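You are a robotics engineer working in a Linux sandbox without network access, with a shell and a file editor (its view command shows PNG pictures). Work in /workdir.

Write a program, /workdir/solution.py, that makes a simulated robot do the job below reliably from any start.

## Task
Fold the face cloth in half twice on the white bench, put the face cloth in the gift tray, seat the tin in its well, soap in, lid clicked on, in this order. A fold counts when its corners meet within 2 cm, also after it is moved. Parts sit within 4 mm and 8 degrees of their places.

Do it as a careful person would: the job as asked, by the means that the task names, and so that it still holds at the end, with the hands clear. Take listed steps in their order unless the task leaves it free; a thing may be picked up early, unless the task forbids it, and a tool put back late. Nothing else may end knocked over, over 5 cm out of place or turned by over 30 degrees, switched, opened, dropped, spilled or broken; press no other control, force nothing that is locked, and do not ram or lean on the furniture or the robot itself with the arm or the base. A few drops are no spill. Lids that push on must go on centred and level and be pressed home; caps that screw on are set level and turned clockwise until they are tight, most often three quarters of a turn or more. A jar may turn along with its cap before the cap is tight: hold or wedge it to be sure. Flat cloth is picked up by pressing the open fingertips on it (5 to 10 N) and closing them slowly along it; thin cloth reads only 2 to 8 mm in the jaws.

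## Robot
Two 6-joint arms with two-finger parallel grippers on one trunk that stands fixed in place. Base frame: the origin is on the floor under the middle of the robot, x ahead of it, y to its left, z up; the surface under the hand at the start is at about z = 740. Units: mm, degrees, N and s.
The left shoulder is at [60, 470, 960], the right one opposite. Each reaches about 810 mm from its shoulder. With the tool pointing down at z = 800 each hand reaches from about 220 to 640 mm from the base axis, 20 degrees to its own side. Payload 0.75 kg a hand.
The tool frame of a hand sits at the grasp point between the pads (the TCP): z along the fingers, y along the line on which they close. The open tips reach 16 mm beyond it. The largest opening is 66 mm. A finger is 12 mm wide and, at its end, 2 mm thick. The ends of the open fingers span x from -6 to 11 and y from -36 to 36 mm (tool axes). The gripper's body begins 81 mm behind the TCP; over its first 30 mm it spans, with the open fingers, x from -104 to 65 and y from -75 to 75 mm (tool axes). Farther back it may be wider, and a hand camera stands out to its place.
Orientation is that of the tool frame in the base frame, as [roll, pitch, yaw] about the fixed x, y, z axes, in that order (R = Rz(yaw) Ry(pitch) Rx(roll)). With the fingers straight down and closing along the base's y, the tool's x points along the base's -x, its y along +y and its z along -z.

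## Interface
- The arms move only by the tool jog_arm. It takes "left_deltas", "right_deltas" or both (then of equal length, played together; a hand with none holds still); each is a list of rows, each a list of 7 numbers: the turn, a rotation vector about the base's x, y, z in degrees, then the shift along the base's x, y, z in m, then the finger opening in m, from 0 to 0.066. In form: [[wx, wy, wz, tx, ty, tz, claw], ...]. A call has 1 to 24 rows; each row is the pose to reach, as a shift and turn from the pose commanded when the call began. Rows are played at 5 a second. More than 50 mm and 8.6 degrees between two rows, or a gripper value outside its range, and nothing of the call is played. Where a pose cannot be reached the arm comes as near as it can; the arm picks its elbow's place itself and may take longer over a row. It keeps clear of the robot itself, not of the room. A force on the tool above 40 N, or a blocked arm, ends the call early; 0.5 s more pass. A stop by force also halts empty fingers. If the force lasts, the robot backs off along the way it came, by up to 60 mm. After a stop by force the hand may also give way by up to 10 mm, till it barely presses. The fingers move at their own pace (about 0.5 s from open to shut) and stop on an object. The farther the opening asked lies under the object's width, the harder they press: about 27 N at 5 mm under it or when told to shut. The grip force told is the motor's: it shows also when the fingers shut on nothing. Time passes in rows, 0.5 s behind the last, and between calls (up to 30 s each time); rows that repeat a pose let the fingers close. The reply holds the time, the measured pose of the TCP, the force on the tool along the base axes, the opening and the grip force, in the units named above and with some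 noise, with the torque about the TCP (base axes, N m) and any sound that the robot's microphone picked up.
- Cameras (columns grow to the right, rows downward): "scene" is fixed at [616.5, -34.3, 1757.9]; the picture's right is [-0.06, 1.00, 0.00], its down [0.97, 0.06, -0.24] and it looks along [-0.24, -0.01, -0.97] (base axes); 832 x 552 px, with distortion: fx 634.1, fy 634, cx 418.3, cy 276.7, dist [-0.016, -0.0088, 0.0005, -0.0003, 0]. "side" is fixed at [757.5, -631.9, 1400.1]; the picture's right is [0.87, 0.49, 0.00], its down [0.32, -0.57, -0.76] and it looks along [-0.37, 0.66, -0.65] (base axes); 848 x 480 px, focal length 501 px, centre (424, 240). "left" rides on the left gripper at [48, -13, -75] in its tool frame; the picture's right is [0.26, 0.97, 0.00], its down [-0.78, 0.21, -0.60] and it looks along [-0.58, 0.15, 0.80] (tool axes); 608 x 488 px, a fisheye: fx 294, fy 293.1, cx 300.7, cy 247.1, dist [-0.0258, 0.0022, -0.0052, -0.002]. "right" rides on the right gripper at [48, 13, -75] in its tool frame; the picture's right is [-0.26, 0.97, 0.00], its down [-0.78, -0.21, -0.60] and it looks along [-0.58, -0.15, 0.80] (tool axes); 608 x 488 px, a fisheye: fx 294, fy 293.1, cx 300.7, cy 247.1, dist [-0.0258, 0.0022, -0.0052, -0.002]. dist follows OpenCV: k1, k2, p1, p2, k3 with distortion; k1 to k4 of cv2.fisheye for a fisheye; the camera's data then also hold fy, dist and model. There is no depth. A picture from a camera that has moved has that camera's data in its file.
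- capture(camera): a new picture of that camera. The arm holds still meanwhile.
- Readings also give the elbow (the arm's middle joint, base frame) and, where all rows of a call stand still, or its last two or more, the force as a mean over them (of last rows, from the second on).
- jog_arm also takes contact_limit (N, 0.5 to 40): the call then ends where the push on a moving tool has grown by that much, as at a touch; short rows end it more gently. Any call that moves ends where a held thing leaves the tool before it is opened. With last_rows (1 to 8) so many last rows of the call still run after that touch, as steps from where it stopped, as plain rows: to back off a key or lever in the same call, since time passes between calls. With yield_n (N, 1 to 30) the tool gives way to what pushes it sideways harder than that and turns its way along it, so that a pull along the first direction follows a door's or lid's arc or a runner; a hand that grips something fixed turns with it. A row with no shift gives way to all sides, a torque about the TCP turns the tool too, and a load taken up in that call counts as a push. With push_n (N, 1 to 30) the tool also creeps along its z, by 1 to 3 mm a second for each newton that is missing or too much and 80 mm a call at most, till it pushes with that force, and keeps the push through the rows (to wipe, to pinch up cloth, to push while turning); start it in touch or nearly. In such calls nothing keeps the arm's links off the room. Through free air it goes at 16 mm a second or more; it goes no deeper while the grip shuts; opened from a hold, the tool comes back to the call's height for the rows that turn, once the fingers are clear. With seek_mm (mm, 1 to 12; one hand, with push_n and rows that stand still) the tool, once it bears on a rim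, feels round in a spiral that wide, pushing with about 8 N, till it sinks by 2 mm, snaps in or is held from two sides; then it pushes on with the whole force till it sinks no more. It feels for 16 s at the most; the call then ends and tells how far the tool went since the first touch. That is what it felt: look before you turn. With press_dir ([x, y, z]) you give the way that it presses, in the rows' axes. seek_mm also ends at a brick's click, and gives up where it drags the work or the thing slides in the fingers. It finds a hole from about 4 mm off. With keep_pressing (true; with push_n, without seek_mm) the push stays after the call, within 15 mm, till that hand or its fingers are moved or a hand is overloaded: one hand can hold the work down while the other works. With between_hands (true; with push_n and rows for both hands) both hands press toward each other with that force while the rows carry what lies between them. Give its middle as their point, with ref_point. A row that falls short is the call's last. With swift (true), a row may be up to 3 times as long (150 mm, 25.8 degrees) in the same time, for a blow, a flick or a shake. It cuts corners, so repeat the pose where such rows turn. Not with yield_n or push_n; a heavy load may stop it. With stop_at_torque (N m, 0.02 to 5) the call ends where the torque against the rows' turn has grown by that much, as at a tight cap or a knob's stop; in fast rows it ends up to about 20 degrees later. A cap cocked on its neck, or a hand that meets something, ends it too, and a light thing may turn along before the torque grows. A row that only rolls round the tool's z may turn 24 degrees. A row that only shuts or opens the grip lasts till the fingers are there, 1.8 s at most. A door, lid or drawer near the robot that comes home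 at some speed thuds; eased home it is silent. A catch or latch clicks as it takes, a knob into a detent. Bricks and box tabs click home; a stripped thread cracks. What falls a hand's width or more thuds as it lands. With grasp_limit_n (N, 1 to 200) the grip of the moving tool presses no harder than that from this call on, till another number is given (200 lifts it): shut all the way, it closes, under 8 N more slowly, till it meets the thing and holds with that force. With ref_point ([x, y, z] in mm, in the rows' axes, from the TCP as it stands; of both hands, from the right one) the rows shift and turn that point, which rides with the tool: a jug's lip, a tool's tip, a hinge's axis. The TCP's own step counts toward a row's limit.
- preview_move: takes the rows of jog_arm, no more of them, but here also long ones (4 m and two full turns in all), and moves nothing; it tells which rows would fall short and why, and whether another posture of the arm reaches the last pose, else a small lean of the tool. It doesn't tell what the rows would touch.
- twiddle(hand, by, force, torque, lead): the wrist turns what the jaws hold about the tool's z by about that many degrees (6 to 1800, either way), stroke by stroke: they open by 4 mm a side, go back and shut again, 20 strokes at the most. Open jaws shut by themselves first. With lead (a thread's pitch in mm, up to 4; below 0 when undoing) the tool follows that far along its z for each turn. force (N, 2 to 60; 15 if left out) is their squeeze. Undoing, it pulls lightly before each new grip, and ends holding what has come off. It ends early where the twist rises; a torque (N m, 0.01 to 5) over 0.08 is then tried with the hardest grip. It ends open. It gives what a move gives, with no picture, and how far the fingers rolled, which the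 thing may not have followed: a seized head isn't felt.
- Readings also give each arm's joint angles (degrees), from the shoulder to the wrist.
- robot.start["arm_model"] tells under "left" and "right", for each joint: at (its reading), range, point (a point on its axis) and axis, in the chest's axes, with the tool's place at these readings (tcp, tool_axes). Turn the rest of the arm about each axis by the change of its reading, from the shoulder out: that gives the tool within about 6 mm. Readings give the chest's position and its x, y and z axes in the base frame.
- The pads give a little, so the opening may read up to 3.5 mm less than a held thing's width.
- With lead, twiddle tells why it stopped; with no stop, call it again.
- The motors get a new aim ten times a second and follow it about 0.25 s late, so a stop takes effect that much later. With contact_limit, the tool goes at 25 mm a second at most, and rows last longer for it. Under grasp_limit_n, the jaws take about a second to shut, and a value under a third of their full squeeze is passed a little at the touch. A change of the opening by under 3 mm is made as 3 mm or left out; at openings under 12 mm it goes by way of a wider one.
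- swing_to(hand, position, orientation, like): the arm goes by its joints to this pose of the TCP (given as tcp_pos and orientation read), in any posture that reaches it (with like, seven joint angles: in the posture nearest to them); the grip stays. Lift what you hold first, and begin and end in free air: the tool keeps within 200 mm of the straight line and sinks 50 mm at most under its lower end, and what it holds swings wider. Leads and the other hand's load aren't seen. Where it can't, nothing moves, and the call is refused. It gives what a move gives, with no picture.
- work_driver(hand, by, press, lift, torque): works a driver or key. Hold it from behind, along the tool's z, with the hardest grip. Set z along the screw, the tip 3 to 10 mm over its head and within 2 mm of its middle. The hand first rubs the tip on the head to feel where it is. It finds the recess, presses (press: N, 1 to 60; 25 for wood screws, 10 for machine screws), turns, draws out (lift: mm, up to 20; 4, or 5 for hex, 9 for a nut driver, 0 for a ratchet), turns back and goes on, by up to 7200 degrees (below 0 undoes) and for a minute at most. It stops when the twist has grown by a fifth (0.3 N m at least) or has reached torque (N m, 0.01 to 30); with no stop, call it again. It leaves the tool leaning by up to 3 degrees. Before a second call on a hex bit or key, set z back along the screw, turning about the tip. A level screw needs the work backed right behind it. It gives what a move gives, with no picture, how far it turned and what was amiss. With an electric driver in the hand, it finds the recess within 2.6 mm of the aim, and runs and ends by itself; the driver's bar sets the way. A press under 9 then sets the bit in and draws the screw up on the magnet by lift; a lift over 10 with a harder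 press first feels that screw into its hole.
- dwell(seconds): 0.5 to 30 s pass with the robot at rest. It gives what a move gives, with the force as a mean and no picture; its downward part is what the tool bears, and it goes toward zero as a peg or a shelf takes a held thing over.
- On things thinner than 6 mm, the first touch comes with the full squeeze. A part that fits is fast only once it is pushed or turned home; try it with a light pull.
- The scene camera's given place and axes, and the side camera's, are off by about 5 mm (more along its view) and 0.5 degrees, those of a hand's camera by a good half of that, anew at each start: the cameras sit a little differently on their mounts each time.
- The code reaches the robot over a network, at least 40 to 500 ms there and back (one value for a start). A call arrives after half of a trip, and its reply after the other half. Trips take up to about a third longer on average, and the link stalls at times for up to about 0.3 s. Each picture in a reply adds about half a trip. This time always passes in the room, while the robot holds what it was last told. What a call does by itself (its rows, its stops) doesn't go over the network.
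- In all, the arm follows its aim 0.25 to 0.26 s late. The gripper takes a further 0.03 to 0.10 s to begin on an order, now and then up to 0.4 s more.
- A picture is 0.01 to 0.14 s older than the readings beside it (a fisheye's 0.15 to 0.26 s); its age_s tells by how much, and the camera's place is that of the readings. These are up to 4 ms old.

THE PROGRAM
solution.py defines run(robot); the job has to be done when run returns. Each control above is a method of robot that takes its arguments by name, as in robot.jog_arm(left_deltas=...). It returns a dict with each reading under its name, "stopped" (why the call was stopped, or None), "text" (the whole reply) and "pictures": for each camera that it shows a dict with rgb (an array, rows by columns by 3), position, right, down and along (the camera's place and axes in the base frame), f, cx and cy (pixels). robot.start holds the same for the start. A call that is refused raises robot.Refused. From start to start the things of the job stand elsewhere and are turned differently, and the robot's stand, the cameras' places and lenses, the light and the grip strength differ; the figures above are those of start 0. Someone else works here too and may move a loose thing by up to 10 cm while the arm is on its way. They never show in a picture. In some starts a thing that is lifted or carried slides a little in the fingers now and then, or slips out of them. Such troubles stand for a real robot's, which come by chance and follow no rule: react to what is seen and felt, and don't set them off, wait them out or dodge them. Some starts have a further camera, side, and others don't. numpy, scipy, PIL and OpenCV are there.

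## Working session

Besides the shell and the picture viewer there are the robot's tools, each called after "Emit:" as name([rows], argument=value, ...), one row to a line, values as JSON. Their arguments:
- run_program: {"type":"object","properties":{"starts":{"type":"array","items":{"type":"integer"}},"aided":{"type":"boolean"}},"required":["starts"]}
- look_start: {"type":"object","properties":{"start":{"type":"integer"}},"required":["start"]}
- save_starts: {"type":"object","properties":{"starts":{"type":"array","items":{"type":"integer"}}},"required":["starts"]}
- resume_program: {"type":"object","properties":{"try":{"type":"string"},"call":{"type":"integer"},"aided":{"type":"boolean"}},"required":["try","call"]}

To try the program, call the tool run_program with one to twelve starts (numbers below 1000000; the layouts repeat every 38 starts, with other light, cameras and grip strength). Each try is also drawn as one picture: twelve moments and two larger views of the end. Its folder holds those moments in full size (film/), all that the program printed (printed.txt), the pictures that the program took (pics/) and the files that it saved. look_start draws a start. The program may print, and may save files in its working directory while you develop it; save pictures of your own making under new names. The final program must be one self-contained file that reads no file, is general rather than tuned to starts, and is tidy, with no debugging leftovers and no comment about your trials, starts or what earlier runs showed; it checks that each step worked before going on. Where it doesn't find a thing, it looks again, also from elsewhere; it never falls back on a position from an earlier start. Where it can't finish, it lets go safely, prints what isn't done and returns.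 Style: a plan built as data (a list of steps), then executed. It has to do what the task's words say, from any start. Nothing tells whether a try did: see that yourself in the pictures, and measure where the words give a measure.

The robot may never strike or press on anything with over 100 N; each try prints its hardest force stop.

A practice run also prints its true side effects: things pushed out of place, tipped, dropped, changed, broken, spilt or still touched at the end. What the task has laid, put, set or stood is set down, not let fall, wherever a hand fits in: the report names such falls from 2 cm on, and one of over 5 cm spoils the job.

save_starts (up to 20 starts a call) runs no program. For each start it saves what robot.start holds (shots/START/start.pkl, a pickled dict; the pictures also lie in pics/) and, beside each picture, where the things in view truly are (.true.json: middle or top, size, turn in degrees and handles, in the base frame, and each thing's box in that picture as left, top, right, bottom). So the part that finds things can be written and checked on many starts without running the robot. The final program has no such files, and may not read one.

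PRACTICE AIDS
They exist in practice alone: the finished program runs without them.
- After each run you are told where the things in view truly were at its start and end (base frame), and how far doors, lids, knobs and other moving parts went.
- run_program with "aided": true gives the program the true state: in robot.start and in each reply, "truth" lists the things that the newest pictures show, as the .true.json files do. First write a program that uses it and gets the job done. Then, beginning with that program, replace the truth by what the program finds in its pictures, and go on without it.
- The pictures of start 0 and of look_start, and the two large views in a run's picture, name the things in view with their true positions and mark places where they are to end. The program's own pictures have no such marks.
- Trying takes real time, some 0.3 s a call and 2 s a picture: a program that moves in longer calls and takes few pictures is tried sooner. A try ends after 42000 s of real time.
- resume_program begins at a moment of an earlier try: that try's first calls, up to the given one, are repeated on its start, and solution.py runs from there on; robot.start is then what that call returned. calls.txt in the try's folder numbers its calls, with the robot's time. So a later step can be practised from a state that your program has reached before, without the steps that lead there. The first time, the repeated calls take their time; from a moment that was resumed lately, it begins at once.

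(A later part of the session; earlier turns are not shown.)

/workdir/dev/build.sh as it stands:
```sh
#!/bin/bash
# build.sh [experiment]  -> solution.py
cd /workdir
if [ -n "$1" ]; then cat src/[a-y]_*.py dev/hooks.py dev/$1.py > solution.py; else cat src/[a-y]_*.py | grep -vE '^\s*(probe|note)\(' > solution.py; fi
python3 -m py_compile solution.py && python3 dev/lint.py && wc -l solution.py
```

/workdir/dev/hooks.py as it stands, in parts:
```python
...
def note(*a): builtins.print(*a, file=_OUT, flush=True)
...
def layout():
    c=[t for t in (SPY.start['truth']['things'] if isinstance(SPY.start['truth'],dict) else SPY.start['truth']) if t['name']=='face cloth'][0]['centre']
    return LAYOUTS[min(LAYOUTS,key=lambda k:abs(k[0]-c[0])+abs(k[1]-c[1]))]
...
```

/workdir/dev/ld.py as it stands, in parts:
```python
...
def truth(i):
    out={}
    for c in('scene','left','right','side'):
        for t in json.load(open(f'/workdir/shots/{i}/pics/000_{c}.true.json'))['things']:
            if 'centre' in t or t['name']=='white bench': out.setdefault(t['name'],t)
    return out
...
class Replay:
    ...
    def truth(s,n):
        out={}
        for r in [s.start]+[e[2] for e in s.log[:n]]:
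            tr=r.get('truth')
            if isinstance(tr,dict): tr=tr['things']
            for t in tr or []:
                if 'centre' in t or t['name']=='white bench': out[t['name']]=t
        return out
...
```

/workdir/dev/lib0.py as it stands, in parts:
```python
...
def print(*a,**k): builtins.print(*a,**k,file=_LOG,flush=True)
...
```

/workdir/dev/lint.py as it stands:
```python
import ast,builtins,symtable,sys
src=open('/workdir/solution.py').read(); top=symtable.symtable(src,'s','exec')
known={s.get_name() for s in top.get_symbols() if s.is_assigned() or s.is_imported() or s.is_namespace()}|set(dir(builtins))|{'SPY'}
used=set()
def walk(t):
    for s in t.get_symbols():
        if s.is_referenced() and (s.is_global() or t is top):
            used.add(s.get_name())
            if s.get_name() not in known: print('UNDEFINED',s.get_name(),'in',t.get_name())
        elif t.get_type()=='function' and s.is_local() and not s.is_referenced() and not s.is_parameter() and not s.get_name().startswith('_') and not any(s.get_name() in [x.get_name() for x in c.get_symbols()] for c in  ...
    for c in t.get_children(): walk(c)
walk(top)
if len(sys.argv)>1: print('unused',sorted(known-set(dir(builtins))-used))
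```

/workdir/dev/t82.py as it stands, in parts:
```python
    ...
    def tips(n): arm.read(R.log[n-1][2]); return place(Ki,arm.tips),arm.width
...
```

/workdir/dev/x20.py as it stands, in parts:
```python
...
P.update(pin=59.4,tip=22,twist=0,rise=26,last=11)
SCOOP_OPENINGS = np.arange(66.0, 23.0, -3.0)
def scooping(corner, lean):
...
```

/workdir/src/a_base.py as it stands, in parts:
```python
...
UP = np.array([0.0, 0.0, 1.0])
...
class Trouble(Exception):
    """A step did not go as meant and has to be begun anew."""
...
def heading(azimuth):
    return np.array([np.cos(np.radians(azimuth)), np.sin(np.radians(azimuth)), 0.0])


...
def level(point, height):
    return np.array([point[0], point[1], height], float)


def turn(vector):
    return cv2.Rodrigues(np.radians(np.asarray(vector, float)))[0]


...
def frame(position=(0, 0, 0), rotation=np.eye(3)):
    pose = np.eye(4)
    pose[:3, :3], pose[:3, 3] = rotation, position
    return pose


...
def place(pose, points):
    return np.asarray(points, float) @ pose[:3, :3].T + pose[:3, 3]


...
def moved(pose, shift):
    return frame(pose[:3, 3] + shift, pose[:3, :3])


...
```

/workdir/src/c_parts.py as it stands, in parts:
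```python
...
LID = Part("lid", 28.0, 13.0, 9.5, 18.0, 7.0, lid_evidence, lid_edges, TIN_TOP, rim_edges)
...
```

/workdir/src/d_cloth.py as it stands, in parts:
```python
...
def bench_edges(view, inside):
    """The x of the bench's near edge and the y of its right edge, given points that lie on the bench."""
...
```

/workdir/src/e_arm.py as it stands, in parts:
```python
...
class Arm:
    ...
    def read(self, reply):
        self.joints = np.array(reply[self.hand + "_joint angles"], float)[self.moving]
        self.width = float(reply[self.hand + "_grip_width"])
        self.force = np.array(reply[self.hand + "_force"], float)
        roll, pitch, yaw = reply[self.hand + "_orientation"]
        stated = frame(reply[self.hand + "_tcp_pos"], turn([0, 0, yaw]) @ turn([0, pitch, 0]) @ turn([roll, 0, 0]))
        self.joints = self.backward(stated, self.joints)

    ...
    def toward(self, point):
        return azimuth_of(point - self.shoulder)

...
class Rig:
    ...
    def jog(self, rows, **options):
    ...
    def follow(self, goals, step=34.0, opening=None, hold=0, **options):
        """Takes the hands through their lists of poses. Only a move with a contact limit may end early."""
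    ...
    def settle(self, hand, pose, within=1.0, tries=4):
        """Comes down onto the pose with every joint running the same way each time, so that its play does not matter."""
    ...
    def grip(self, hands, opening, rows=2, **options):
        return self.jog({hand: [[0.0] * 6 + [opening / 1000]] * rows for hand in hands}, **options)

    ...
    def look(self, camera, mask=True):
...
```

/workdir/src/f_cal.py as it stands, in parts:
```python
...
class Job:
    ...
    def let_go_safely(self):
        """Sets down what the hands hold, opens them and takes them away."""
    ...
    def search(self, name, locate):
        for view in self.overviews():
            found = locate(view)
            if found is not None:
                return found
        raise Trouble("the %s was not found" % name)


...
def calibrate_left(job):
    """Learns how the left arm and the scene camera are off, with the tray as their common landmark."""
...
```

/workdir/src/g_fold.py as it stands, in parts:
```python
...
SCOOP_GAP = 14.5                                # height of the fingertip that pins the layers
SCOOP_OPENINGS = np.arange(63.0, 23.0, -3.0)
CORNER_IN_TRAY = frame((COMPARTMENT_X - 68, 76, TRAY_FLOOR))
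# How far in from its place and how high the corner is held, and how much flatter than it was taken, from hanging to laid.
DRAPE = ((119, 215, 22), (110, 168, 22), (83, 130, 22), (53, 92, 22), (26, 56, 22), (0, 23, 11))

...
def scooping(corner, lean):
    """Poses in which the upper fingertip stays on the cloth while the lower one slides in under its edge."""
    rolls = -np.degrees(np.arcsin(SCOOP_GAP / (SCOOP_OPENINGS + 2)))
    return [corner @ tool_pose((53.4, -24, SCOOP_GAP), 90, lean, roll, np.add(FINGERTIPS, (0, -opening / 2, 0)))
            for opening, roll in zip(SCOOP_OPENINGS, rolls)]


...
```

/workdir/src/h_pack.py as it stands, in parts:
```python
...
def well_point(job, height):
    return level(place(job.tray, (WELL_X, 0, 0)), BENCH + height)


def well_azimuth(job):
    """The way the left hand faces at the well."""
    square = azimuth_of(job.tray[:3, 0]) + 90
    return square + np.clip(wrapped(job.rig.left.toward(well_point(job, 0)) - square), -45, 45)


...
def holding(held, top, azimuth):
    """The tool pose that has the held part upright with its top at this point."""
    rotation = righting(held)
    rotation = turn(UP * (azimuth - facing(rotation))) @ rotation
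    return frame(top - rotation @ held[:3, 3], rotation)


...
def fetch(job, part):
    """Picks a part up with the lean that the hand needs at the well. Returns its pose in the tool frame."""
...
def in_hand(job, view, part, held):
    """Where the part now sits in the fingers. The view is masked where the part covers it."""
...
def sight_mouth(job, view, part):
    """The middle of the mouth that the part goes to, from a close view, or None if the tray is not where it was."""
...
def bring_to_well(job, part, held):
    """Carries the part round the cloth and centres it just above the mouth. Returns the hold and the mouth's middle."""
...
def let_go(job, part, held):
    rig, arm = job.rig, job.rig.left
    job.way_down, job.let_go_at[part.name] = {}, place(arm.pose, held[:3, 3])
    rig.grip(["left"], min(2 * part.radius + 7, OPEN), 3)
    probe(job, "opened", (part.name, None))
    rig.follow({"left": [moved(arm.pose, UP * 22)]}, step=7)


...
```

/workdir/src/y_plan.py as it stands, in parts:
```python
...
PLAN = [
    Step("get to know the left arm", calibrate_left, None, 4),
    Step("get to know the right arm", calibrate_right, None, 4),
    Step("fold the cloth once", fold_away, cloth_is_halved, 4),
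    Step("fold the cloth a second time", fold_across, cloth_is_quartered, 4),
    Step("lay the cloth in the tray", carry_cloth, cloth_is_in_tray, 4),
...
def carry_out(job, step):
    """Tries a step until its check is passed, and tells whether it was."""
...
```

```bash
cd /workdir
cat dev/t81.py; ls runs | sed 's/_start.*//' | uniq | tr '\n' ' '; python3 dev/t81.py 026 027 028 034 tin | tail -50; cat dev/x9.py
```

```text
import re,glob,sys
import numpy as np
for rn in sys.argv[1].split(','):
  for run in sorted(glob.glob('runs/%s_*'%rn),key=lambda r:int(r.split('start')[1])):
    L=open(run+'/out.txt').read().split('\n'); part=None; lastjog=None; out=[]
    for i,l in enumerate(L):
        m=re.match(r'## held (\w+)',l)
        if m: part=m.group(1); held=l
        if l.startswith('miss'): miss=l; pre=lastjog
        if 'jog_arm' in l and ' l n' in l: lastjog=l
        if l.startswith('short') and part==sys.argv[2]:
            v=lambda s:np.array([float(x) for x in re.findall(r'-?\d+\.?\d*',re.search(r' l n\d+ \[([^\]]*)\]',s).group(1))])
            F=re.search(r'F\[([^\]]*)\]',lastjog).group(1); F0=re.search(r'F\[([^\]]*)\]',pre).group(1)
            ms=re.search(r'\[([^\]]*)\] (\d+\.\d)',miss)
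            print(run[5:].ljust(13),'short %4.1f'%float(l.split()[1]),'miss',ms.group(1).ljust(14),'t',ms.group(2),'move',np.round(v(lastjog)-v(pre),1),'F',F0,'->',F,'tips',re.search(r'tips-top (\[[^\]]*\])',held).group(1))
        if part==sys.argv[2] and (l.startswith('lid [') or l.startswith('press')): print('      ',l[:60])
003 004 005 006 007 008 009 010 011 012 013 014 015 016 017 018 019 020 021 025 026 027 028 029 030 031 032 033 034 035 036 NAMES={'tin':'soap tin','soap':'round soap','lid':'soap tin lid'}
def probe(job,tag,data=None):
    rig=job.rig; arm=rig.left
    SPY.extra.setdefault('probe',[]).append((tag,len(SPY.log),arm.pose,arm.width,[tuple(d) if isinstance(d,Fit) else d for d in data],dict(SPY.truth)))
    t=SPY.truth['gift tray']; T=SPY.W@frame(level(t['centre'],740),turn(UP*t['yaw']))
    if tag=='well':
        f,c=data; note('## well',place(f.pose,(112,0,15))-place(T,(112,0,15)),'sup %.2f seen %.2f | %.2f %.2f'%(f.support,f.seen,c.support,c.seen),c.pose[:3,3]-place(f.pose,(112,0,15))); return
    name,f=data[:2]; t=SPY.truth[NAMES[name]]; h={'tin':28,'soap':24,'lid':13}[name]; c=place(SPY.W,t['centre'])
    note('##',tag,name,'true',c,'tilt',t['tilt'],'in tray',place(inverse(T),c+UP*h/2),'tips-top',arm.tips-c-UP*h/2,'q',arm.joints.round(),
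         *(['fit-true',place(f.pose,(0,0,-h/2))-c,'tilt %.1f sup %.2f seen %.2f'%(tilt_of(f.pose),f.support,f.seen)] if f else ['nofit']))
def experiment(job):
    calibrate_left(job); t=SPY.truth['gift tray']; SPY.W=frame(job.tray[:3,3]-level(t['centre'],740))
    for step in (seat_tin,add_soap,close_tin):
        for k in range(2):
            try: step(job); break
            except Trouble as e:
                print(e); note('!!',e); job.rig.grip(['left'],min(OPEN,job.rig.left.width+6))
    job.park(); job.rig.look('scene')
```

```bash
cd /workdir; cat dev/t83.py; python3 dev/t83.py | tail -70
```

```text
from ld import *
import re
load(globals())
out=[]
for rn in sys.argv[1].split(','):
  for run in sorted(glob.glob('runs/%s_*'%rn)):
    R=Replay(run[5:]); L=open(run+'/out.txt').read().split('\n'); part=None; n=0
    arm=Arm('left',R.start); arm.offsets,arm.shift,arm.mount=R.d['cal']['left']
    for l in L:
        m=re.match(r'(\d+) (capture|jog)',l)
        if m:
            n=int(m.group(1))
            if m.group(2)=='capture': cap=n
        m=re.match(r'## held (\w+)',l)
        if m: part=m.group(1)
        if l.startswith('miss'): miss=np.array(re.search(r'\[([^\]]*)\]',l).group(1).split(),float)
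        if l.startswith('short') and part=='lid':
            T=R.truth(cap); d=np.subtract(T['soap tin lid']['centre'],T['soap tin']['centre'])
            arm.read(R.log[cap-2][2]); a,ja=arm.tips,arm.joints; arm.read(R.log[n-1][2]); b,jb=arm.tips,arm.joints
            K=turn(UP*arm.toward(a)); s=float(l.split()[1])
            out.append(np.r_[s,(miss@K)[:2],(d@K)[:2],(b-a)@K,(jb-ja)])
out=np.array(out); np.set_printoptions(precision=1,threshold=99999); print('short|miss r,t|true r,t|move r t z|joints'); print(out[np.argsort(out[:,0])])
print((out[:,3:5]-out[:,1:3]).mean(0),(out[:,3:5]-out[:,1:3]).std(0))Traceback (most recent call last):
  File "/workdir/dev/t83.py", line 5, in <module>
    for rn in sys.argv[1].split(','):
              ~~~~~~~~^^^
IndexError: list index out of range
```

```bash
cd /workdir; python3 dev/t81.py 026,027,028,034 tin | cut -c1-170| tail -50; cd dev; cd ..; python3 dev/t83.py 026,027,028,034 | tail -70
```

```text
026_start0    short  1.2 miss -0.5 -0.1  5.5 t 0.1 move [ -0.5  -0.6 -15.7] F  1.4 -0.2  2.3 -> -0.3  0.3  3.7 tips [  0.9  -1.6 -12.8]
026_start1    short  1.1 miss -1.2 -0.4  5.4 t 0.2 move [  1.3  -1.3 -15.5] F  1.4 -0.1  3.4 -> -10.4   9.5   3.1 tips [ -2.3  -1.7 -11.1]
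026_start2    short  1.1 miss -0.   0.1  4.7 t 0.1 move [ -0.6   0.6 -14.9] F  2.  -0.2  1.9 -> -0.6  1.1  3.3 tips [ -0.2  -0.1 -12.5]
026_start5    short  1.1 miss -0.6  0.4  4.3 t 0.3 move [  0.    0.  -14.1] F -2.6  1.6  2.3 -> -3.1 -0.3  4.  tips [ -1.1   1.2 -11.9]
026_start7    short  0.5 miss -0.9 -0.7  4.6 t 0.1 move [  0.    0.3 -15.2] F 0.4 1.1 2.4 -> -0.2  0.5  4.3 tips [ -0.3  -0.1 -11.5]
026_start8    short  1.1 miss 0.  0.9 5.     t 0.4 move [ -0.2  -1.7 -15.1] F  2.6 -0.9  2.5 ->  3.6 -2.4  5.5 tips [ -1.    1.5 -11.6]
026_start9    short  1.1 miss -0.3 -0.5  4.3 t 0.3 move [ -0.3   0.1 -14.3] F  0.6 -0.1  2.1 -> -0.6  0.7  5.5 tips [ -1.    0.5 -11.1]
026_start14   short  1.4 miss -0.5 -0.   5.4 t 0.2 move [ -0.2  -0.4 -15. ] F  1.7 -0.1  2.4 -> -7.5  3.3  4.4 tips [  4.5  -1.4 -10.3]
026_start17   short  0.9 miss  0.4 -1.   6.4 t 0.3 move [ -1.6   0.8 -16.3] F  2.9 -1.8  1.5 -> -9.7  9.   2.9 tips [ -1.4  -1.2 -14.2]
026_start21   short  0.9 miss -0.3 -0.4  3.8 t 0.2 move [ -0.6   0.8 -14.2] F -1.7  0.7  2.3 -> 1.8 0.2 4.7 tips [ -0.5   0.9 -11.3]
026_start31   short  1.4 miss -0.7  0.4  4.8 t 0.1 move [  0.5  -0.7 -14.4] F  2.  -1.3  2.2 ->  2.7 -0.8  4.2 tips [ -0.6   0.1 -11.3]
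026_start37   short  3.7 miss 0.1 1.2 4.4    t 0.5 move [  1.1  -2.3 -12.1] F  2.4 -1.9  2.3 -> -4.7  4.7  2.9 tips [  0.7  -1.2 -12.7]
027_start38   short  1.6 miss  0.4 -0.8  6.  t 0.6 move [ -0.4  -0.5 -15.8] F  0.8 -0.7  2.1 -> -8.2  7.5  1.8 tips [  2.5  -2.2 -10.4]
027_start39   short  2.1 miss -0.6 -0.   4.9 t 0.2 move [ -0.3  -0.1 -14.3] F  2.5 -1.7  1.1 ->  1.8 -0.4  3.3 tips [ -2.3  -1.9 -13.1]
027_start40   short  6.8 miss -1.1 -0.5  5.  t 0.1 move [ 1.4 -2.6 -9.5] F  0.4 -0.7  4.  -> -5.3  0.3 11.8 tips [-1.1  0.7 -6.4]
027_start41   short  1.1 miss  0.5 -0.3  5.1 t 0.1 move [ -0.5  -0.5 -15.5] F  2.6 -0.4  1.2 -> -3.1  2.7  4.6 tips [ -2.6   2.3 -10.4]
027_start42   short  0.8 miss -0.8  0.4  5.  t 0.2 move [ -0.3   0.1 -15.4] F 0.8 0.6 2.  -> -1.7  1.4  3.3 tips [  0.1   0.4 -11.4]
027_start43   short  4.1 miss 0.3 0.7 5.8    t 0.1 move [  0.3  -1.7 -13.2] F  0.7 -0.3  2.1 -> -8.6  5.4  7.9 tips [  0.4  -0.7 -11.5]
027_start44   short 10.7 miss -0.6 -0.9  5.2 t 0.4 move [ 2.4 -3.7 -5.4] F -4.4  0.   5.3 -> -0.9 -1.1 10.3 tips [  0.3  -1.  -12.1]
027_start44   short  4.3 miss  1.  -0.1  6.7 t 0.1 move [ -1.1  -1.3 -13.2] F  1.1 -0.7  2.1 -> 0.6 0.7 5.5 tips [ 0.2  0.2 -6.1]
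027_start45   short  0.7 miss -0.2 -0.5  5.6 t 0.0 move [ -0.5   0.1 -15.8] F  1.5 -0.6  3.7 ->  1.4 -0.5  5.2 tips [ -2.5   2.3 -13.5]
027_start46   short  0.9 miss -0.5 -0.6  5.4 t 0.3 move [ -0.7   0.4 -15.3] F -1.4  0.5  2.  -> -3.   2.8  3.3 tips [ -0.3   0.6 -11.5]
027_start47   short  0.9 miss -0.3 -0.3  4.2 t 0.5 move [ -0.1   0.5 -14.4] F 1.1 0.5 2.7 -> -0.3 -0.4  2.9 tips [ -0.8   0.6 -11.1]
027_start48   short  0.4 miss 0.4 0.5 3.8    t 0.5 move [ -1.   -0.2 -14.9] F -2.3  2.7  3.1 ->  5.8 -1.8  5.5 tips [  1.3  -0.3 -13. ]
027_start49   short  1.2 miss -0.4  0.8  3.5 t 0.6 move [ -0.8  -0.7 -13.3] F -1.6  1.6  2.  -> 2.  0.2 3.2 tips [ -0.6  -0.2 -11.2]
028_start76   short  1.0 miss -0.6  0.9  4.9 t 0.2 move [  0.1  -0.8 -14.6] F  3.4 -1.3  2.2 -> 1.9 0.7 4.3 tips [ -0.4  -1.5 -12.4]
028_start78   short  1.1 miss -0.2  0.7  4.7 t 0.1 move [ -0.3  -0.3 -14.7] F  1.7 -0.9  1.9 ->  1.2 -0.9  4.1 tips [ -0.5  -0.1 -12.1]
028_start79   short  1.8 miss -0.4  0.5 -2.  t 1.7 move [ 0.7 -1.1 -7.5] F  2.3 -0.9  2.2 -> -11.1  10.7   3.4 tips [ 0.9  0.2 -4.3]
028_start80   short  1.4 miss -0.2  0.7  4.3 t 0.3 move [ -0.4  -0.8 -14.2] F -0.6  0.4  2.  -> 1.5 0.4 5.3 tips [  1.7  -1.2 -11.9]
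028_start81   short  2.1 miss -0.3 -1.1  3.5 t 0.2 move [ -0.8   0.9 -11.9] F  0.5 -0.1  2.9 -> 1.4 0.2 1.8 tips [ -0.1   0.2 -13.5]
028_start85   short  4.3 miss -0.9  0.1  4.7 t 0.2 move [  2.8  -1.3 -11.6] F  0.8 -0.2  2.2 -> -8.1  3.8  6.6 tips [  0.6  -1.1 -11. ]
028_start88   short  1.2 miss -1.  -0.7  5.5 t 0.2 move [  0.8   0.2 -15.1] F  1.3 -0.1  1.7 -> -1.5  0.9  4.5 tips [ -0.3  -0.9 -10.8]
028_start89   short  0.8 miss 0.4 0.9 5.1    t 0.1 move [ -0.5  -1.4 -15.2] F 0.1 0.1 2.1 -> -0.7  1.6  4.8 tips [ -0.   -0.1 -11.4]
028_start92   short  0.9 miss -0.  -0.4  5.3 t 0.3 move [ -0.7   0.2 -15.4] F -1.1  2.   1.5 -> -2.4  2.3  4.5 tips [  2.2  -1.4 -10.2]
028_start97   short  1.0 miss -0.  -0.3  4.1 t 0.0 move [ -0.8   0.2 -14. ] F  1.2 -0.1  2.  -> -5.3  3.1  5.8 tips [-1.3  1.6 -6.5]
028_start102  short  0.9 miss -0.7  0.5  4.8 t 0.2 move [ -0.4  -1.2 -14.7] F -2.4  2.3  1.8 -> -3.1  0.4  3.5 tips [ -1.7   0.5 -12.5]
028_start107  short  1.2 miss 0.6 0.  4.8    t 0.1 move [ -0.7   0.  -14.8] F  1.4 -0.8  2.5 ->  0.2 -0.4  4.  tips [  0.8  -0.7 -11.3]
034_start115  short  1.2 miss -0.2  0.6  5.2 t 0.3 move [  0.1  -0.8 -14.9] F  1.9 -1.2  2.5 -> -2.2  3.   5.4 tips [ -2.   -2.1 -12.6]
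034_start122  short  1.1 miss -0.5 -0.2  4.1 t 0.2 move [  0.3  -0.9 -14.5] F  1.5 -0.1  2.8 ->  2.7 -3.4  4.6 tips [  0.4   0.4 -11.6]
034_start124  short  4.2 miss -1.2  0.4  4.3 t 0.1 move [  2.4  -1.9 -11. ] F -0.4  1.1  0.7 -> -5.2  3.6  1.7 tips [  2.7  -1.4 -10.6]
034_start125  short  1.6 miss 0.1 0.2 5.2    t 0.3 move [  0.   -1.7 -14.3] F -5.5  4.8  0.9 -> 0.  0.1 2.9 tips [  0.6   0.1 -11.6]
034_start129  short  0.9 miss  0.3 -0.1  3.9 t 0.2 move [ -1.2   0.4 -13.9] F  1.3 -0.7  2.3 ->  2.5 -1.   2.1 tips [ -1.6  -0.3 -11.3]
034_start131  short  1.2 miss -0.1  1.2  6.  t 0.0 move [  0.7  -2.  -15.7] F  1.9 -1.4  1.9 -> -7.3  5.8  2.  tips [ -2.8   0.  -13. ]
034_start133  short  1.9 miss -0.4 -0.7  4.6 t 0.2 move [ -0.7   0.8 -13.9] F 0.3 0.4 2.2 ->  2.3 -1.8  1.7 tips [  2.3   0.3 -12.1]
034_start136  short  0.8 miss -0.3  0.5  5.4 t 0.3 move [ -0.7   0.2 -15.6] F  1.5 -0.9  2.4 -> -7.8  4.9  2.9 tips [ -0.9   0.9 -12.6]
034_start137  short  1.2 miss -0.5  0.5  5.1 t 0.1 move [  0.3  -1.  -15.2] F  2.1 -0.3  2.4 -> -6.4  3.9  2.  tips [  4.   -1.5 -10.4]
034_start138  short  3.4 miss  0.1 -0.3 -0.4 t 0.6 move [ 1.5 -0.7 -7.1] F -0.5  0.4  2.8 -> -4.7  2.9  2.3 tips [-1.9  0.4 -6.5]
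034_start139  short  3.1 miss -0.9 -0.3  4.6 t 0.3 move [  2.   -1.2 -12.8] F  1.3 -1.3  2.9 -> -3.   1.6  2.4 tips [  0.4  -1.1 -12.3]
034_start151  short  1.2 miss -0.5  1.1  4.  t 0.2 move [  0.9  -2.7 -14.1] F -2.9  3.2  1.8 -> -10.9   9.9   2.8 tips [  1.3  -1.  -10.2]
 [ -0.6   0.3  -0.1   1.4  -0.3  -2.3  -0.6 -10.    0.    1.1   0.    0.2  -0.4  -0. ]
 [ -0.5  -0.9  -0.4  -0.9  -0.4   0.9  -0.   -9.7   0.    0.8   0.5   0.   -1.7  -0.2]
 [ -0.4   0.    0.    0.    0.   -0.9  -0.1  -9.9   0.    0.9   0.3  -0.   -0.9   0. ]
 [ -0.3   0.2   0.3   0.8   0.6  -1.4  -0.6 -11.5   0.    0.4   1.6   0.1  -2.3   0.1]
 [ -0.1  -0.5   0.1   0.    0.   -0.1  -0.9  -9.6   0.3   0.9   0.2  -0.8  -1.1   0.7]
 [ -0.1  -0.3   0.2  -0.6   0.8  -0.2  -0.6 -11.8  -0.    0.9   0.6   0.3  -1.7  -0.1]
 [ -0.1  -0.1   0.6   0.    0.   -0.1  -1.3  -9.9  -0.    1.1   0.    0.6  -1.1  -0.3]
 [ -0.1   0.5  -0.2   0.    0.   -0.3  -0.3 -10.5   0.    1.    0.2   0.   -1.1  -0. ]
 [  0.1  -0.5   0.1  -0.5   0.9   0.2  -0.7  -9.8   0.1   1.3  -0.4  -0.2  -0.5   0.3]
 [  0.1  -0.1   0.3   0.    0.   -0.9  -0.6 -10.9   0.    1.    0.1   0.2  -0.8   0. ]
 [  0.1  -0.1   0.1   0.1   1.4   0.2  -0.3  -9.2   0.    0.9   0.1  -0.   -1.   -0. ]
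 [  0.2  -0.1  -0.5   0.    0.   -0.7   0.3  -8.7   0.1   0.1   1.7  -0.4  -2.4   0.2]
 [  0.2   0.1  -0.2   1.4  -0.2  -0.2   0.1 -10.2  -0.    1.3  -0.6   0.1  -0.1   0. ]
 [  0.2  -0.5   0.3  -0.6   0.8   1.   -1.3  -8.9  -0.    0.6   0.7   0.5  -1.9  -0.2]
 [  0.2  -1.   -0.5  -0.6   0.8   1.6  -0.  -10.4  -0.    1.4  -0.7   0.1  -0.7   0. ]
 [  0.3  -0.2  -0.4   0.    0.    1.3  -0.1  -8.    0.1   2.   -2.6  -0.3   2.4   0.3]
 [  0.3   0.2  -0.1   0.    0.   -0.7  -0.4  -9.2  -0.    0.6   0.8   0.2  -1.4  -0.1]
 [  0.4  -0.1   0.    0.    0.    2.5  -1.1  -8.9   0.2   1.5  -1.2  -0.3  -0.2  -0. ]
 [  0.6   0.1  -0.    0.9   0.5  -1.4  -0.5  -8.7  -0.2   0.9   0.4   1.   -1.1  -0.7]
 [  0.7  -0.8  -0.4  -0.9  -0.5   2.   -1.1  -9.2  -0.1   1.3  -0.6   0.6  -0.8  -0.1]
 [  0.7  -0.3   0.3   0.    0.    1.   -1.1  -9.5   0.    1.2  -0.6   0.3  -0.5  -0. ]
 [  0.7   0.1  -0.2   0.8   0.6  -1.1  -0.6 -10.2  -0.    0.8   0.4   0.2  -1.   -0.1]
 [  0.7   0.5  -0.9   0.6  -0.8  -1.8   0.2  -9.3  -0.1   0.5   0.9   0.5  -1.4  -0.6]
 [  0.7   0.3  -0.6   1.4  -0.2  -0.8   0.2  -9.4   0.3   0.2   1.8  -1.3  -2.6   0.7]
 [  0.8   0.1   0.4   0.9   0.5  -0.4  -0.1  -9.5   0.1   0.3   1.7  -0.3  -3.1  -0.2]
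 [  0.8  -0.2  -0.3   0.    0.   -0.5   0.2  -8.9  -0.    0.7   0.6  -0.1  -1.5  -0.1]
 [  0.9  -0.3  -0.9  -0.2  -1.4   0.7   0.8 -11.3  -0.1   1.1   0.2   0.   -1.3  -0. ]
 [  1.    1.1  -0.    2.8  -0.1  -0.7   0.  -12.8   0.2  -0.6   4.2  -0.8  -5.5   0.2]
 [  1.4  -0.1  -0.3   1.4  -0.4   1.1   0.3  -8.6   0.    1.3  -0.4  -0.4  -0.7   0.4]
 [  1.4  -1.1   0.6  -0.5   0.9   1.4  -1.8  -8.1   0.3   0.9   0.1  -0.4  -1.5   0.5]
 [  1.5  -0.8  -0.1   0.    0.    2.7  -0.5  -8.1  -0.1   1.4  -0.7   0.7  -0.7  -0.8]
 [  1.5  -0.   -0.1   0.7   0.7   1.    0.5  -8.5   0.1   1.   -0.2  -0.5  -0.9   0.3]
 [  1.7  -0.4  -0.6   0.6  -0.8   0.7  -0.3  -7.8   0.    1.3  -1.2   0.    0.3   0.1]
 [  1.8  -0.1   0.3  -0.6   0.8  -0.1  -0.6  -8.1   0.1   0.6   0.5  -0.1  -1.2   0.2]
 [  1.8  -0.9   0.8  -0.7   0.7   1.7  -1.6  -9.2   0.    1.2  -0.5   0.6  -0.9  -0.2]
 [  2.3  -0.5  -0.6   0.5  -0.9   1.1  -0.2  -6.6  -0.    1.   -0.7   0.2  -0.2  -0.1]
 [  2.7  -0.4   0.5   0.    0.    1.   -0.4  -6.4   0.    0.8  -0.2  -0.   -0.6   0. ]
 [  3.6   0.1   0.1   0.    0.    0.8  -0.1  -5.8   0.    0.6   0.1  -0.2  -1.    0.1]
 [  3.7   0.1  -1.2   0.6  -0.8   2.8   0.3  -5.4  -0.    0.3   0.9  -0.   -2.4  -0.1]
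 [  3.7   0.4  -0.2   0.9   0.5   1.   -0.5  -6.1   0.    0.7   0.2   0.2  -1.3  -0.1]
 [  3.7   0.4  -0.3   0.    0.    1.8  -0.3  -6.   -0.    0.6   0.1   0.1  -1.3  -0.1]
 [  3.9  -0.3   0.5  -0.6   0.8   2.8  -0.4  -5.3   0.1   1.5  -2.   -0.1   0.6   0.2]
 [  3.9  -0.4   0.4   0.2   1.4   1.   -0.7  -6.5   0.    0.7   0.1   0.2  -1.   -0.1]
 [  4.    0.4   0.1   0.6  -0.8   0.3  -0.2  -7.3   0.    0.7   0.2   0.   -1.    0. ]
 [  4.1  -0.6  -0.4  -0.8  -0.6   2.5  -0.6  -5.6  -0.    0.7  -0.    0.4  -1.3  -0.6]
 [  4.3  -0.1  -0.5   0.    0.    1.8  -0.4  -5.   -0.    0.6   0.2   0.4  -1.3  -0.8]
 [  4.3   0.3  -1.1   0.5  -0.9   1.9  -0.2  -3.9   0.    0.6  -0.1   0.   -0.9   0. ]
 [  4.4  -1.1  -0.2  -0.7  -0.7   2.5   0.2  -4.4   0.1   0.6  -0.2  -0.4  -1.1   0. ]
 [  4.7  -0.7  -0.8   0.6  -0.8   1.    0.6  -4.8   0.    0.4   0.2  -0.3  -0.9  -0.1]
 [  4.7  -0.    0.4   0.    0.    1.4  -0.5  -5.5   0.    0.3   0.5   0.   -1.3   0. ]
 [  4.8   0.1   0.3   0.9   0.5   1.   -0.3  -5.    0.    0.3   0.7   0.   -1.7  -0.1]
 [  4.8   0.   -0.7   0.6  -0.8   0.5  -0.6  -5.2   0.    0.3   0.6   0.2  -1.3  -0.1]
 [  4.9   0.    0.4  -0.4   0.9   1.8  -3.2  -5.8   0.2   1.   -0.9   0.3  -0.2  -0. ]
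 [  4.9  -0.1   0.1   1.4  -0.4   1.7  -0.7  -5.4   0.    0.9  -0.6   0.2  -0.3  -0. ]
 [  5.   -0.   -1.    0.6  -0.8   1.7  -0.3  -4.7  -0.    0.5   0.2   0.1  -1.1  -0.1]
 [  5.    0.6   0.2   1.8   0.9   0.7  -0.1  -5.3   0.    0.3   0.5  -0.   -1.3   0. ]
 [  5.1  -0.9   0.2   0.    0.    3.2  -0.4  -5.1   0.1   1.1  -1.1  -0.1  -0.3   0.2]
 [  5.2  -1.   -0.7   0.    0.    2.2   0.6  -3.8  -0.2   0.7  -0.5   0.6  -0.5  -0.4]
 [  5.2  -0.3  -1.   -0.7  -0.7   2.1  -0.6  -4.1   0.    0.3   0.6   0.1  -1.7  -0. ]
 [  5.3  -1.2   0.1   0.    0.    3.1  -0.1  -4.4   0.    1.   -0.9  -0.1  -0.2   0.2]
 [  5.3   0.3  -0.6   0.6  -0.8   0.6  -1.   -5.5   0.    0.4   0.4   0.3  -1.2  -0.4]
 [  5.4   0.2  -0.6   0.5  -0.8   2.2  -0.6  -5.    0.    0.9  -0.8   0.1  -0.2   0.1]
 [  5.6   0.6   0.1   0.8   0.6   2.1  -0.3  -4.5   0.    0.9  -0.9   0.1  -0.1   0.1]
 [  5.7  -0.7   0.    0.    0.    5.   -0.9  -4.7   0.2   1.2  -1.3  -0.4  -0.6   0.4]
 [  5.7  -0.3   0.1   0.9   0.5   3.1  -0.3  -4.4   0.    1.2  -1.4  -0.1   0.3   0.2]
 [  5.9  -0.2  -0.    1.3  -0.4   2.4  -0.2  -4.5   0.    0.6   0.1   0.3  -1.5  -0.5]
 [  6.5  -0.8   0.2   0.    0.    3.1  -0.4  -3.7   0.    0.4   0.1   0.   -1.5   0.1]
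 [  6.5   0.4   0.6  -0.6   0.8   1.1   4.8  -3.2  -0.4   0.3   0.1  -0.   -0.7  -0.3]
 [  8.1   0.7   0.1   2.2   0.    3.   -0.4  -2.1   0.    0.2   0.4   0.1  -1.5  -0.2]]
[0.4 0.1] [0.6 0.4]
```

```bash
cd /workdir; cp src/g_fold.py dev/g_fold_034.py; cp src/h_pack.py dev/h_pack_034.py
python3 - <<'E'
import re
p='src/g_fold.py'; s=open(p).read()
s=s.replace("np.arange(63.0, 23.0, -3.0)","np.arange(66.0, 23.0, -3.0)").replace("(53.4, -24, SCOOP_GAP)","(59.4, -24, SCOOP_GAP)").replace("(0, 23, 11))","(0, 26, 11))")
open(p,'w').write(s)
E
cat > dev/x21.py <<'E'
def foot_of(job,held,part): return place(job.rig.left.pose @ held, -UP * part.height)
def plain(rig,shifts,hold=2,**o):
    arm=rig.left
    rows=[[0.0]*3+[*map(float,np.asarray(s)/1000)]+[arm.opening/1000] for s in shifts]
    return rig.jog({'left':rows+rows[-1:]*hold},**o)
def centre(job,held,bias):
    rig,arm,part=job.rig,job.rig.left,LID
    above=holding(held, well_point(job, part.mouth + 24 + part.height), well_azimuth(job))
    rig.follow({"left": [above]}, step=14, hold=2)
    view = rig.look("left"); held = in_hand(job, view, part, held); mouth = sight_mouth(job, view, part)
    if mouth is None: raise Trouble('no mouth')
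    out=heading(arm.toward(mouth))
    for _ in range(2):
        rig.settle("left", holding(held, mouth + UP * (part.height + 5)+out*bias, well_azimuth(job)), within=0.8)
        view = rig.look("left"); held = in_hand(job, view, part, held)
        miss=(foot_of(job,held,part)-mouth)@turn(UP*arm.toward(mouth))
        if np.hypot(miss[0]-bias,miss[1])<1.1: break
    return held,mouth,miss
def experiment(job):
    rig,arm=job.rig,job.rig.left
    calibrate_left(job); t=SPY.truth['gift tray']; SPY.W=frame(job.tray[:3,3]-level(t['centre'],740))
    outline = job.search("cloth", cloth_outline); job.near_edge = bench_edges(job.scene, outline)[0]
    for step in PLAN[5:7]:
        if not carry_out(job,step): print('FAILED',step.name); return
    held=fetch(job,LID); held,mouth=bring_to_well(job,LID,held); n=layout()
    for k in range(10):
        bias=(0.0,-0.7,-1.4)[(k+n)%3]; rec=('seek','slant','sweep')[(k//3+k+n//3)%3]
        held,mouth,miss=centre(job,held,bias)
        K=turn(UP*arm.toward(mouth)); a=foot_of(job,held,LID); j=arm.joints
        depth=a[2]-mouth[2]+5
        plain(rig,[-UP*depth*(i+1)/4 for i in range(4)])
        b=foot_of(job,held,LID); short=b[2]-mouth[2]+5; F=arm.force@K; s2=None; txt=''
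        if short>3:
            if rec=='sweep':
                pts=[(-2,0),(-4,0),(-4,0),(-2,2),(0,2),(0,0),(0,-2),(-2,-2),(-2,0)]
                r=plain(rig,[K@(x,y,0) for x,y in pts])
            else:
                sl=np.radians(0 if rec=='seek' else 15)
                r=rig.grip(['left'],0,6,push_n=6,press_dir=(K@(-np.sin(sl),0,-np.cos(sl))).tolist(),seek_mm=3)
            c=foot_of(job,held,LID); s2=c[2]-mouth[2]+5; txt=str(r['stopped'])+' '+str(r.get('heard'))+' '+str((c-b)@K); note(r['text'][:400])
            rig.look('left'); 
        d=np.subtract(SPY.truth['soap tin lid']['centre'],SPY.truth['soap tin']['centre'])@K
        note('RES',k,'bias',bias,'miss',miss,'move',(b-a)@K,'dq',(arm.joints-j)[1:3],'F',F,'short %.1f'%short,*(['|',rec,'%.1f'%s2,txt,'true',d,SPY.truth['soap tin lid']['tilt']] if s2 is not None else []),'dep %.1f'%(place(arm.pose,held[:3,3])[2]-arm.tips[2]))
        print('%.0f%s'%(short,'' if s2 is None else '>%s%.0f'%(rec[1],s2)),end=' ')
        if 'snap' in rig.sounds: break
        if k==9: break
        plain(rig,[UP*3,UP*6],0)
        rig.follow({'left':[moved(arm.pose,UP*20)]},step=5,hold=1)
    let_go(job,LID,held)
    carry_out(job,PLAN[-1]); job.let_go_safely()
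E
dev/build.sh x21
```

```text
1749 solution.py
```

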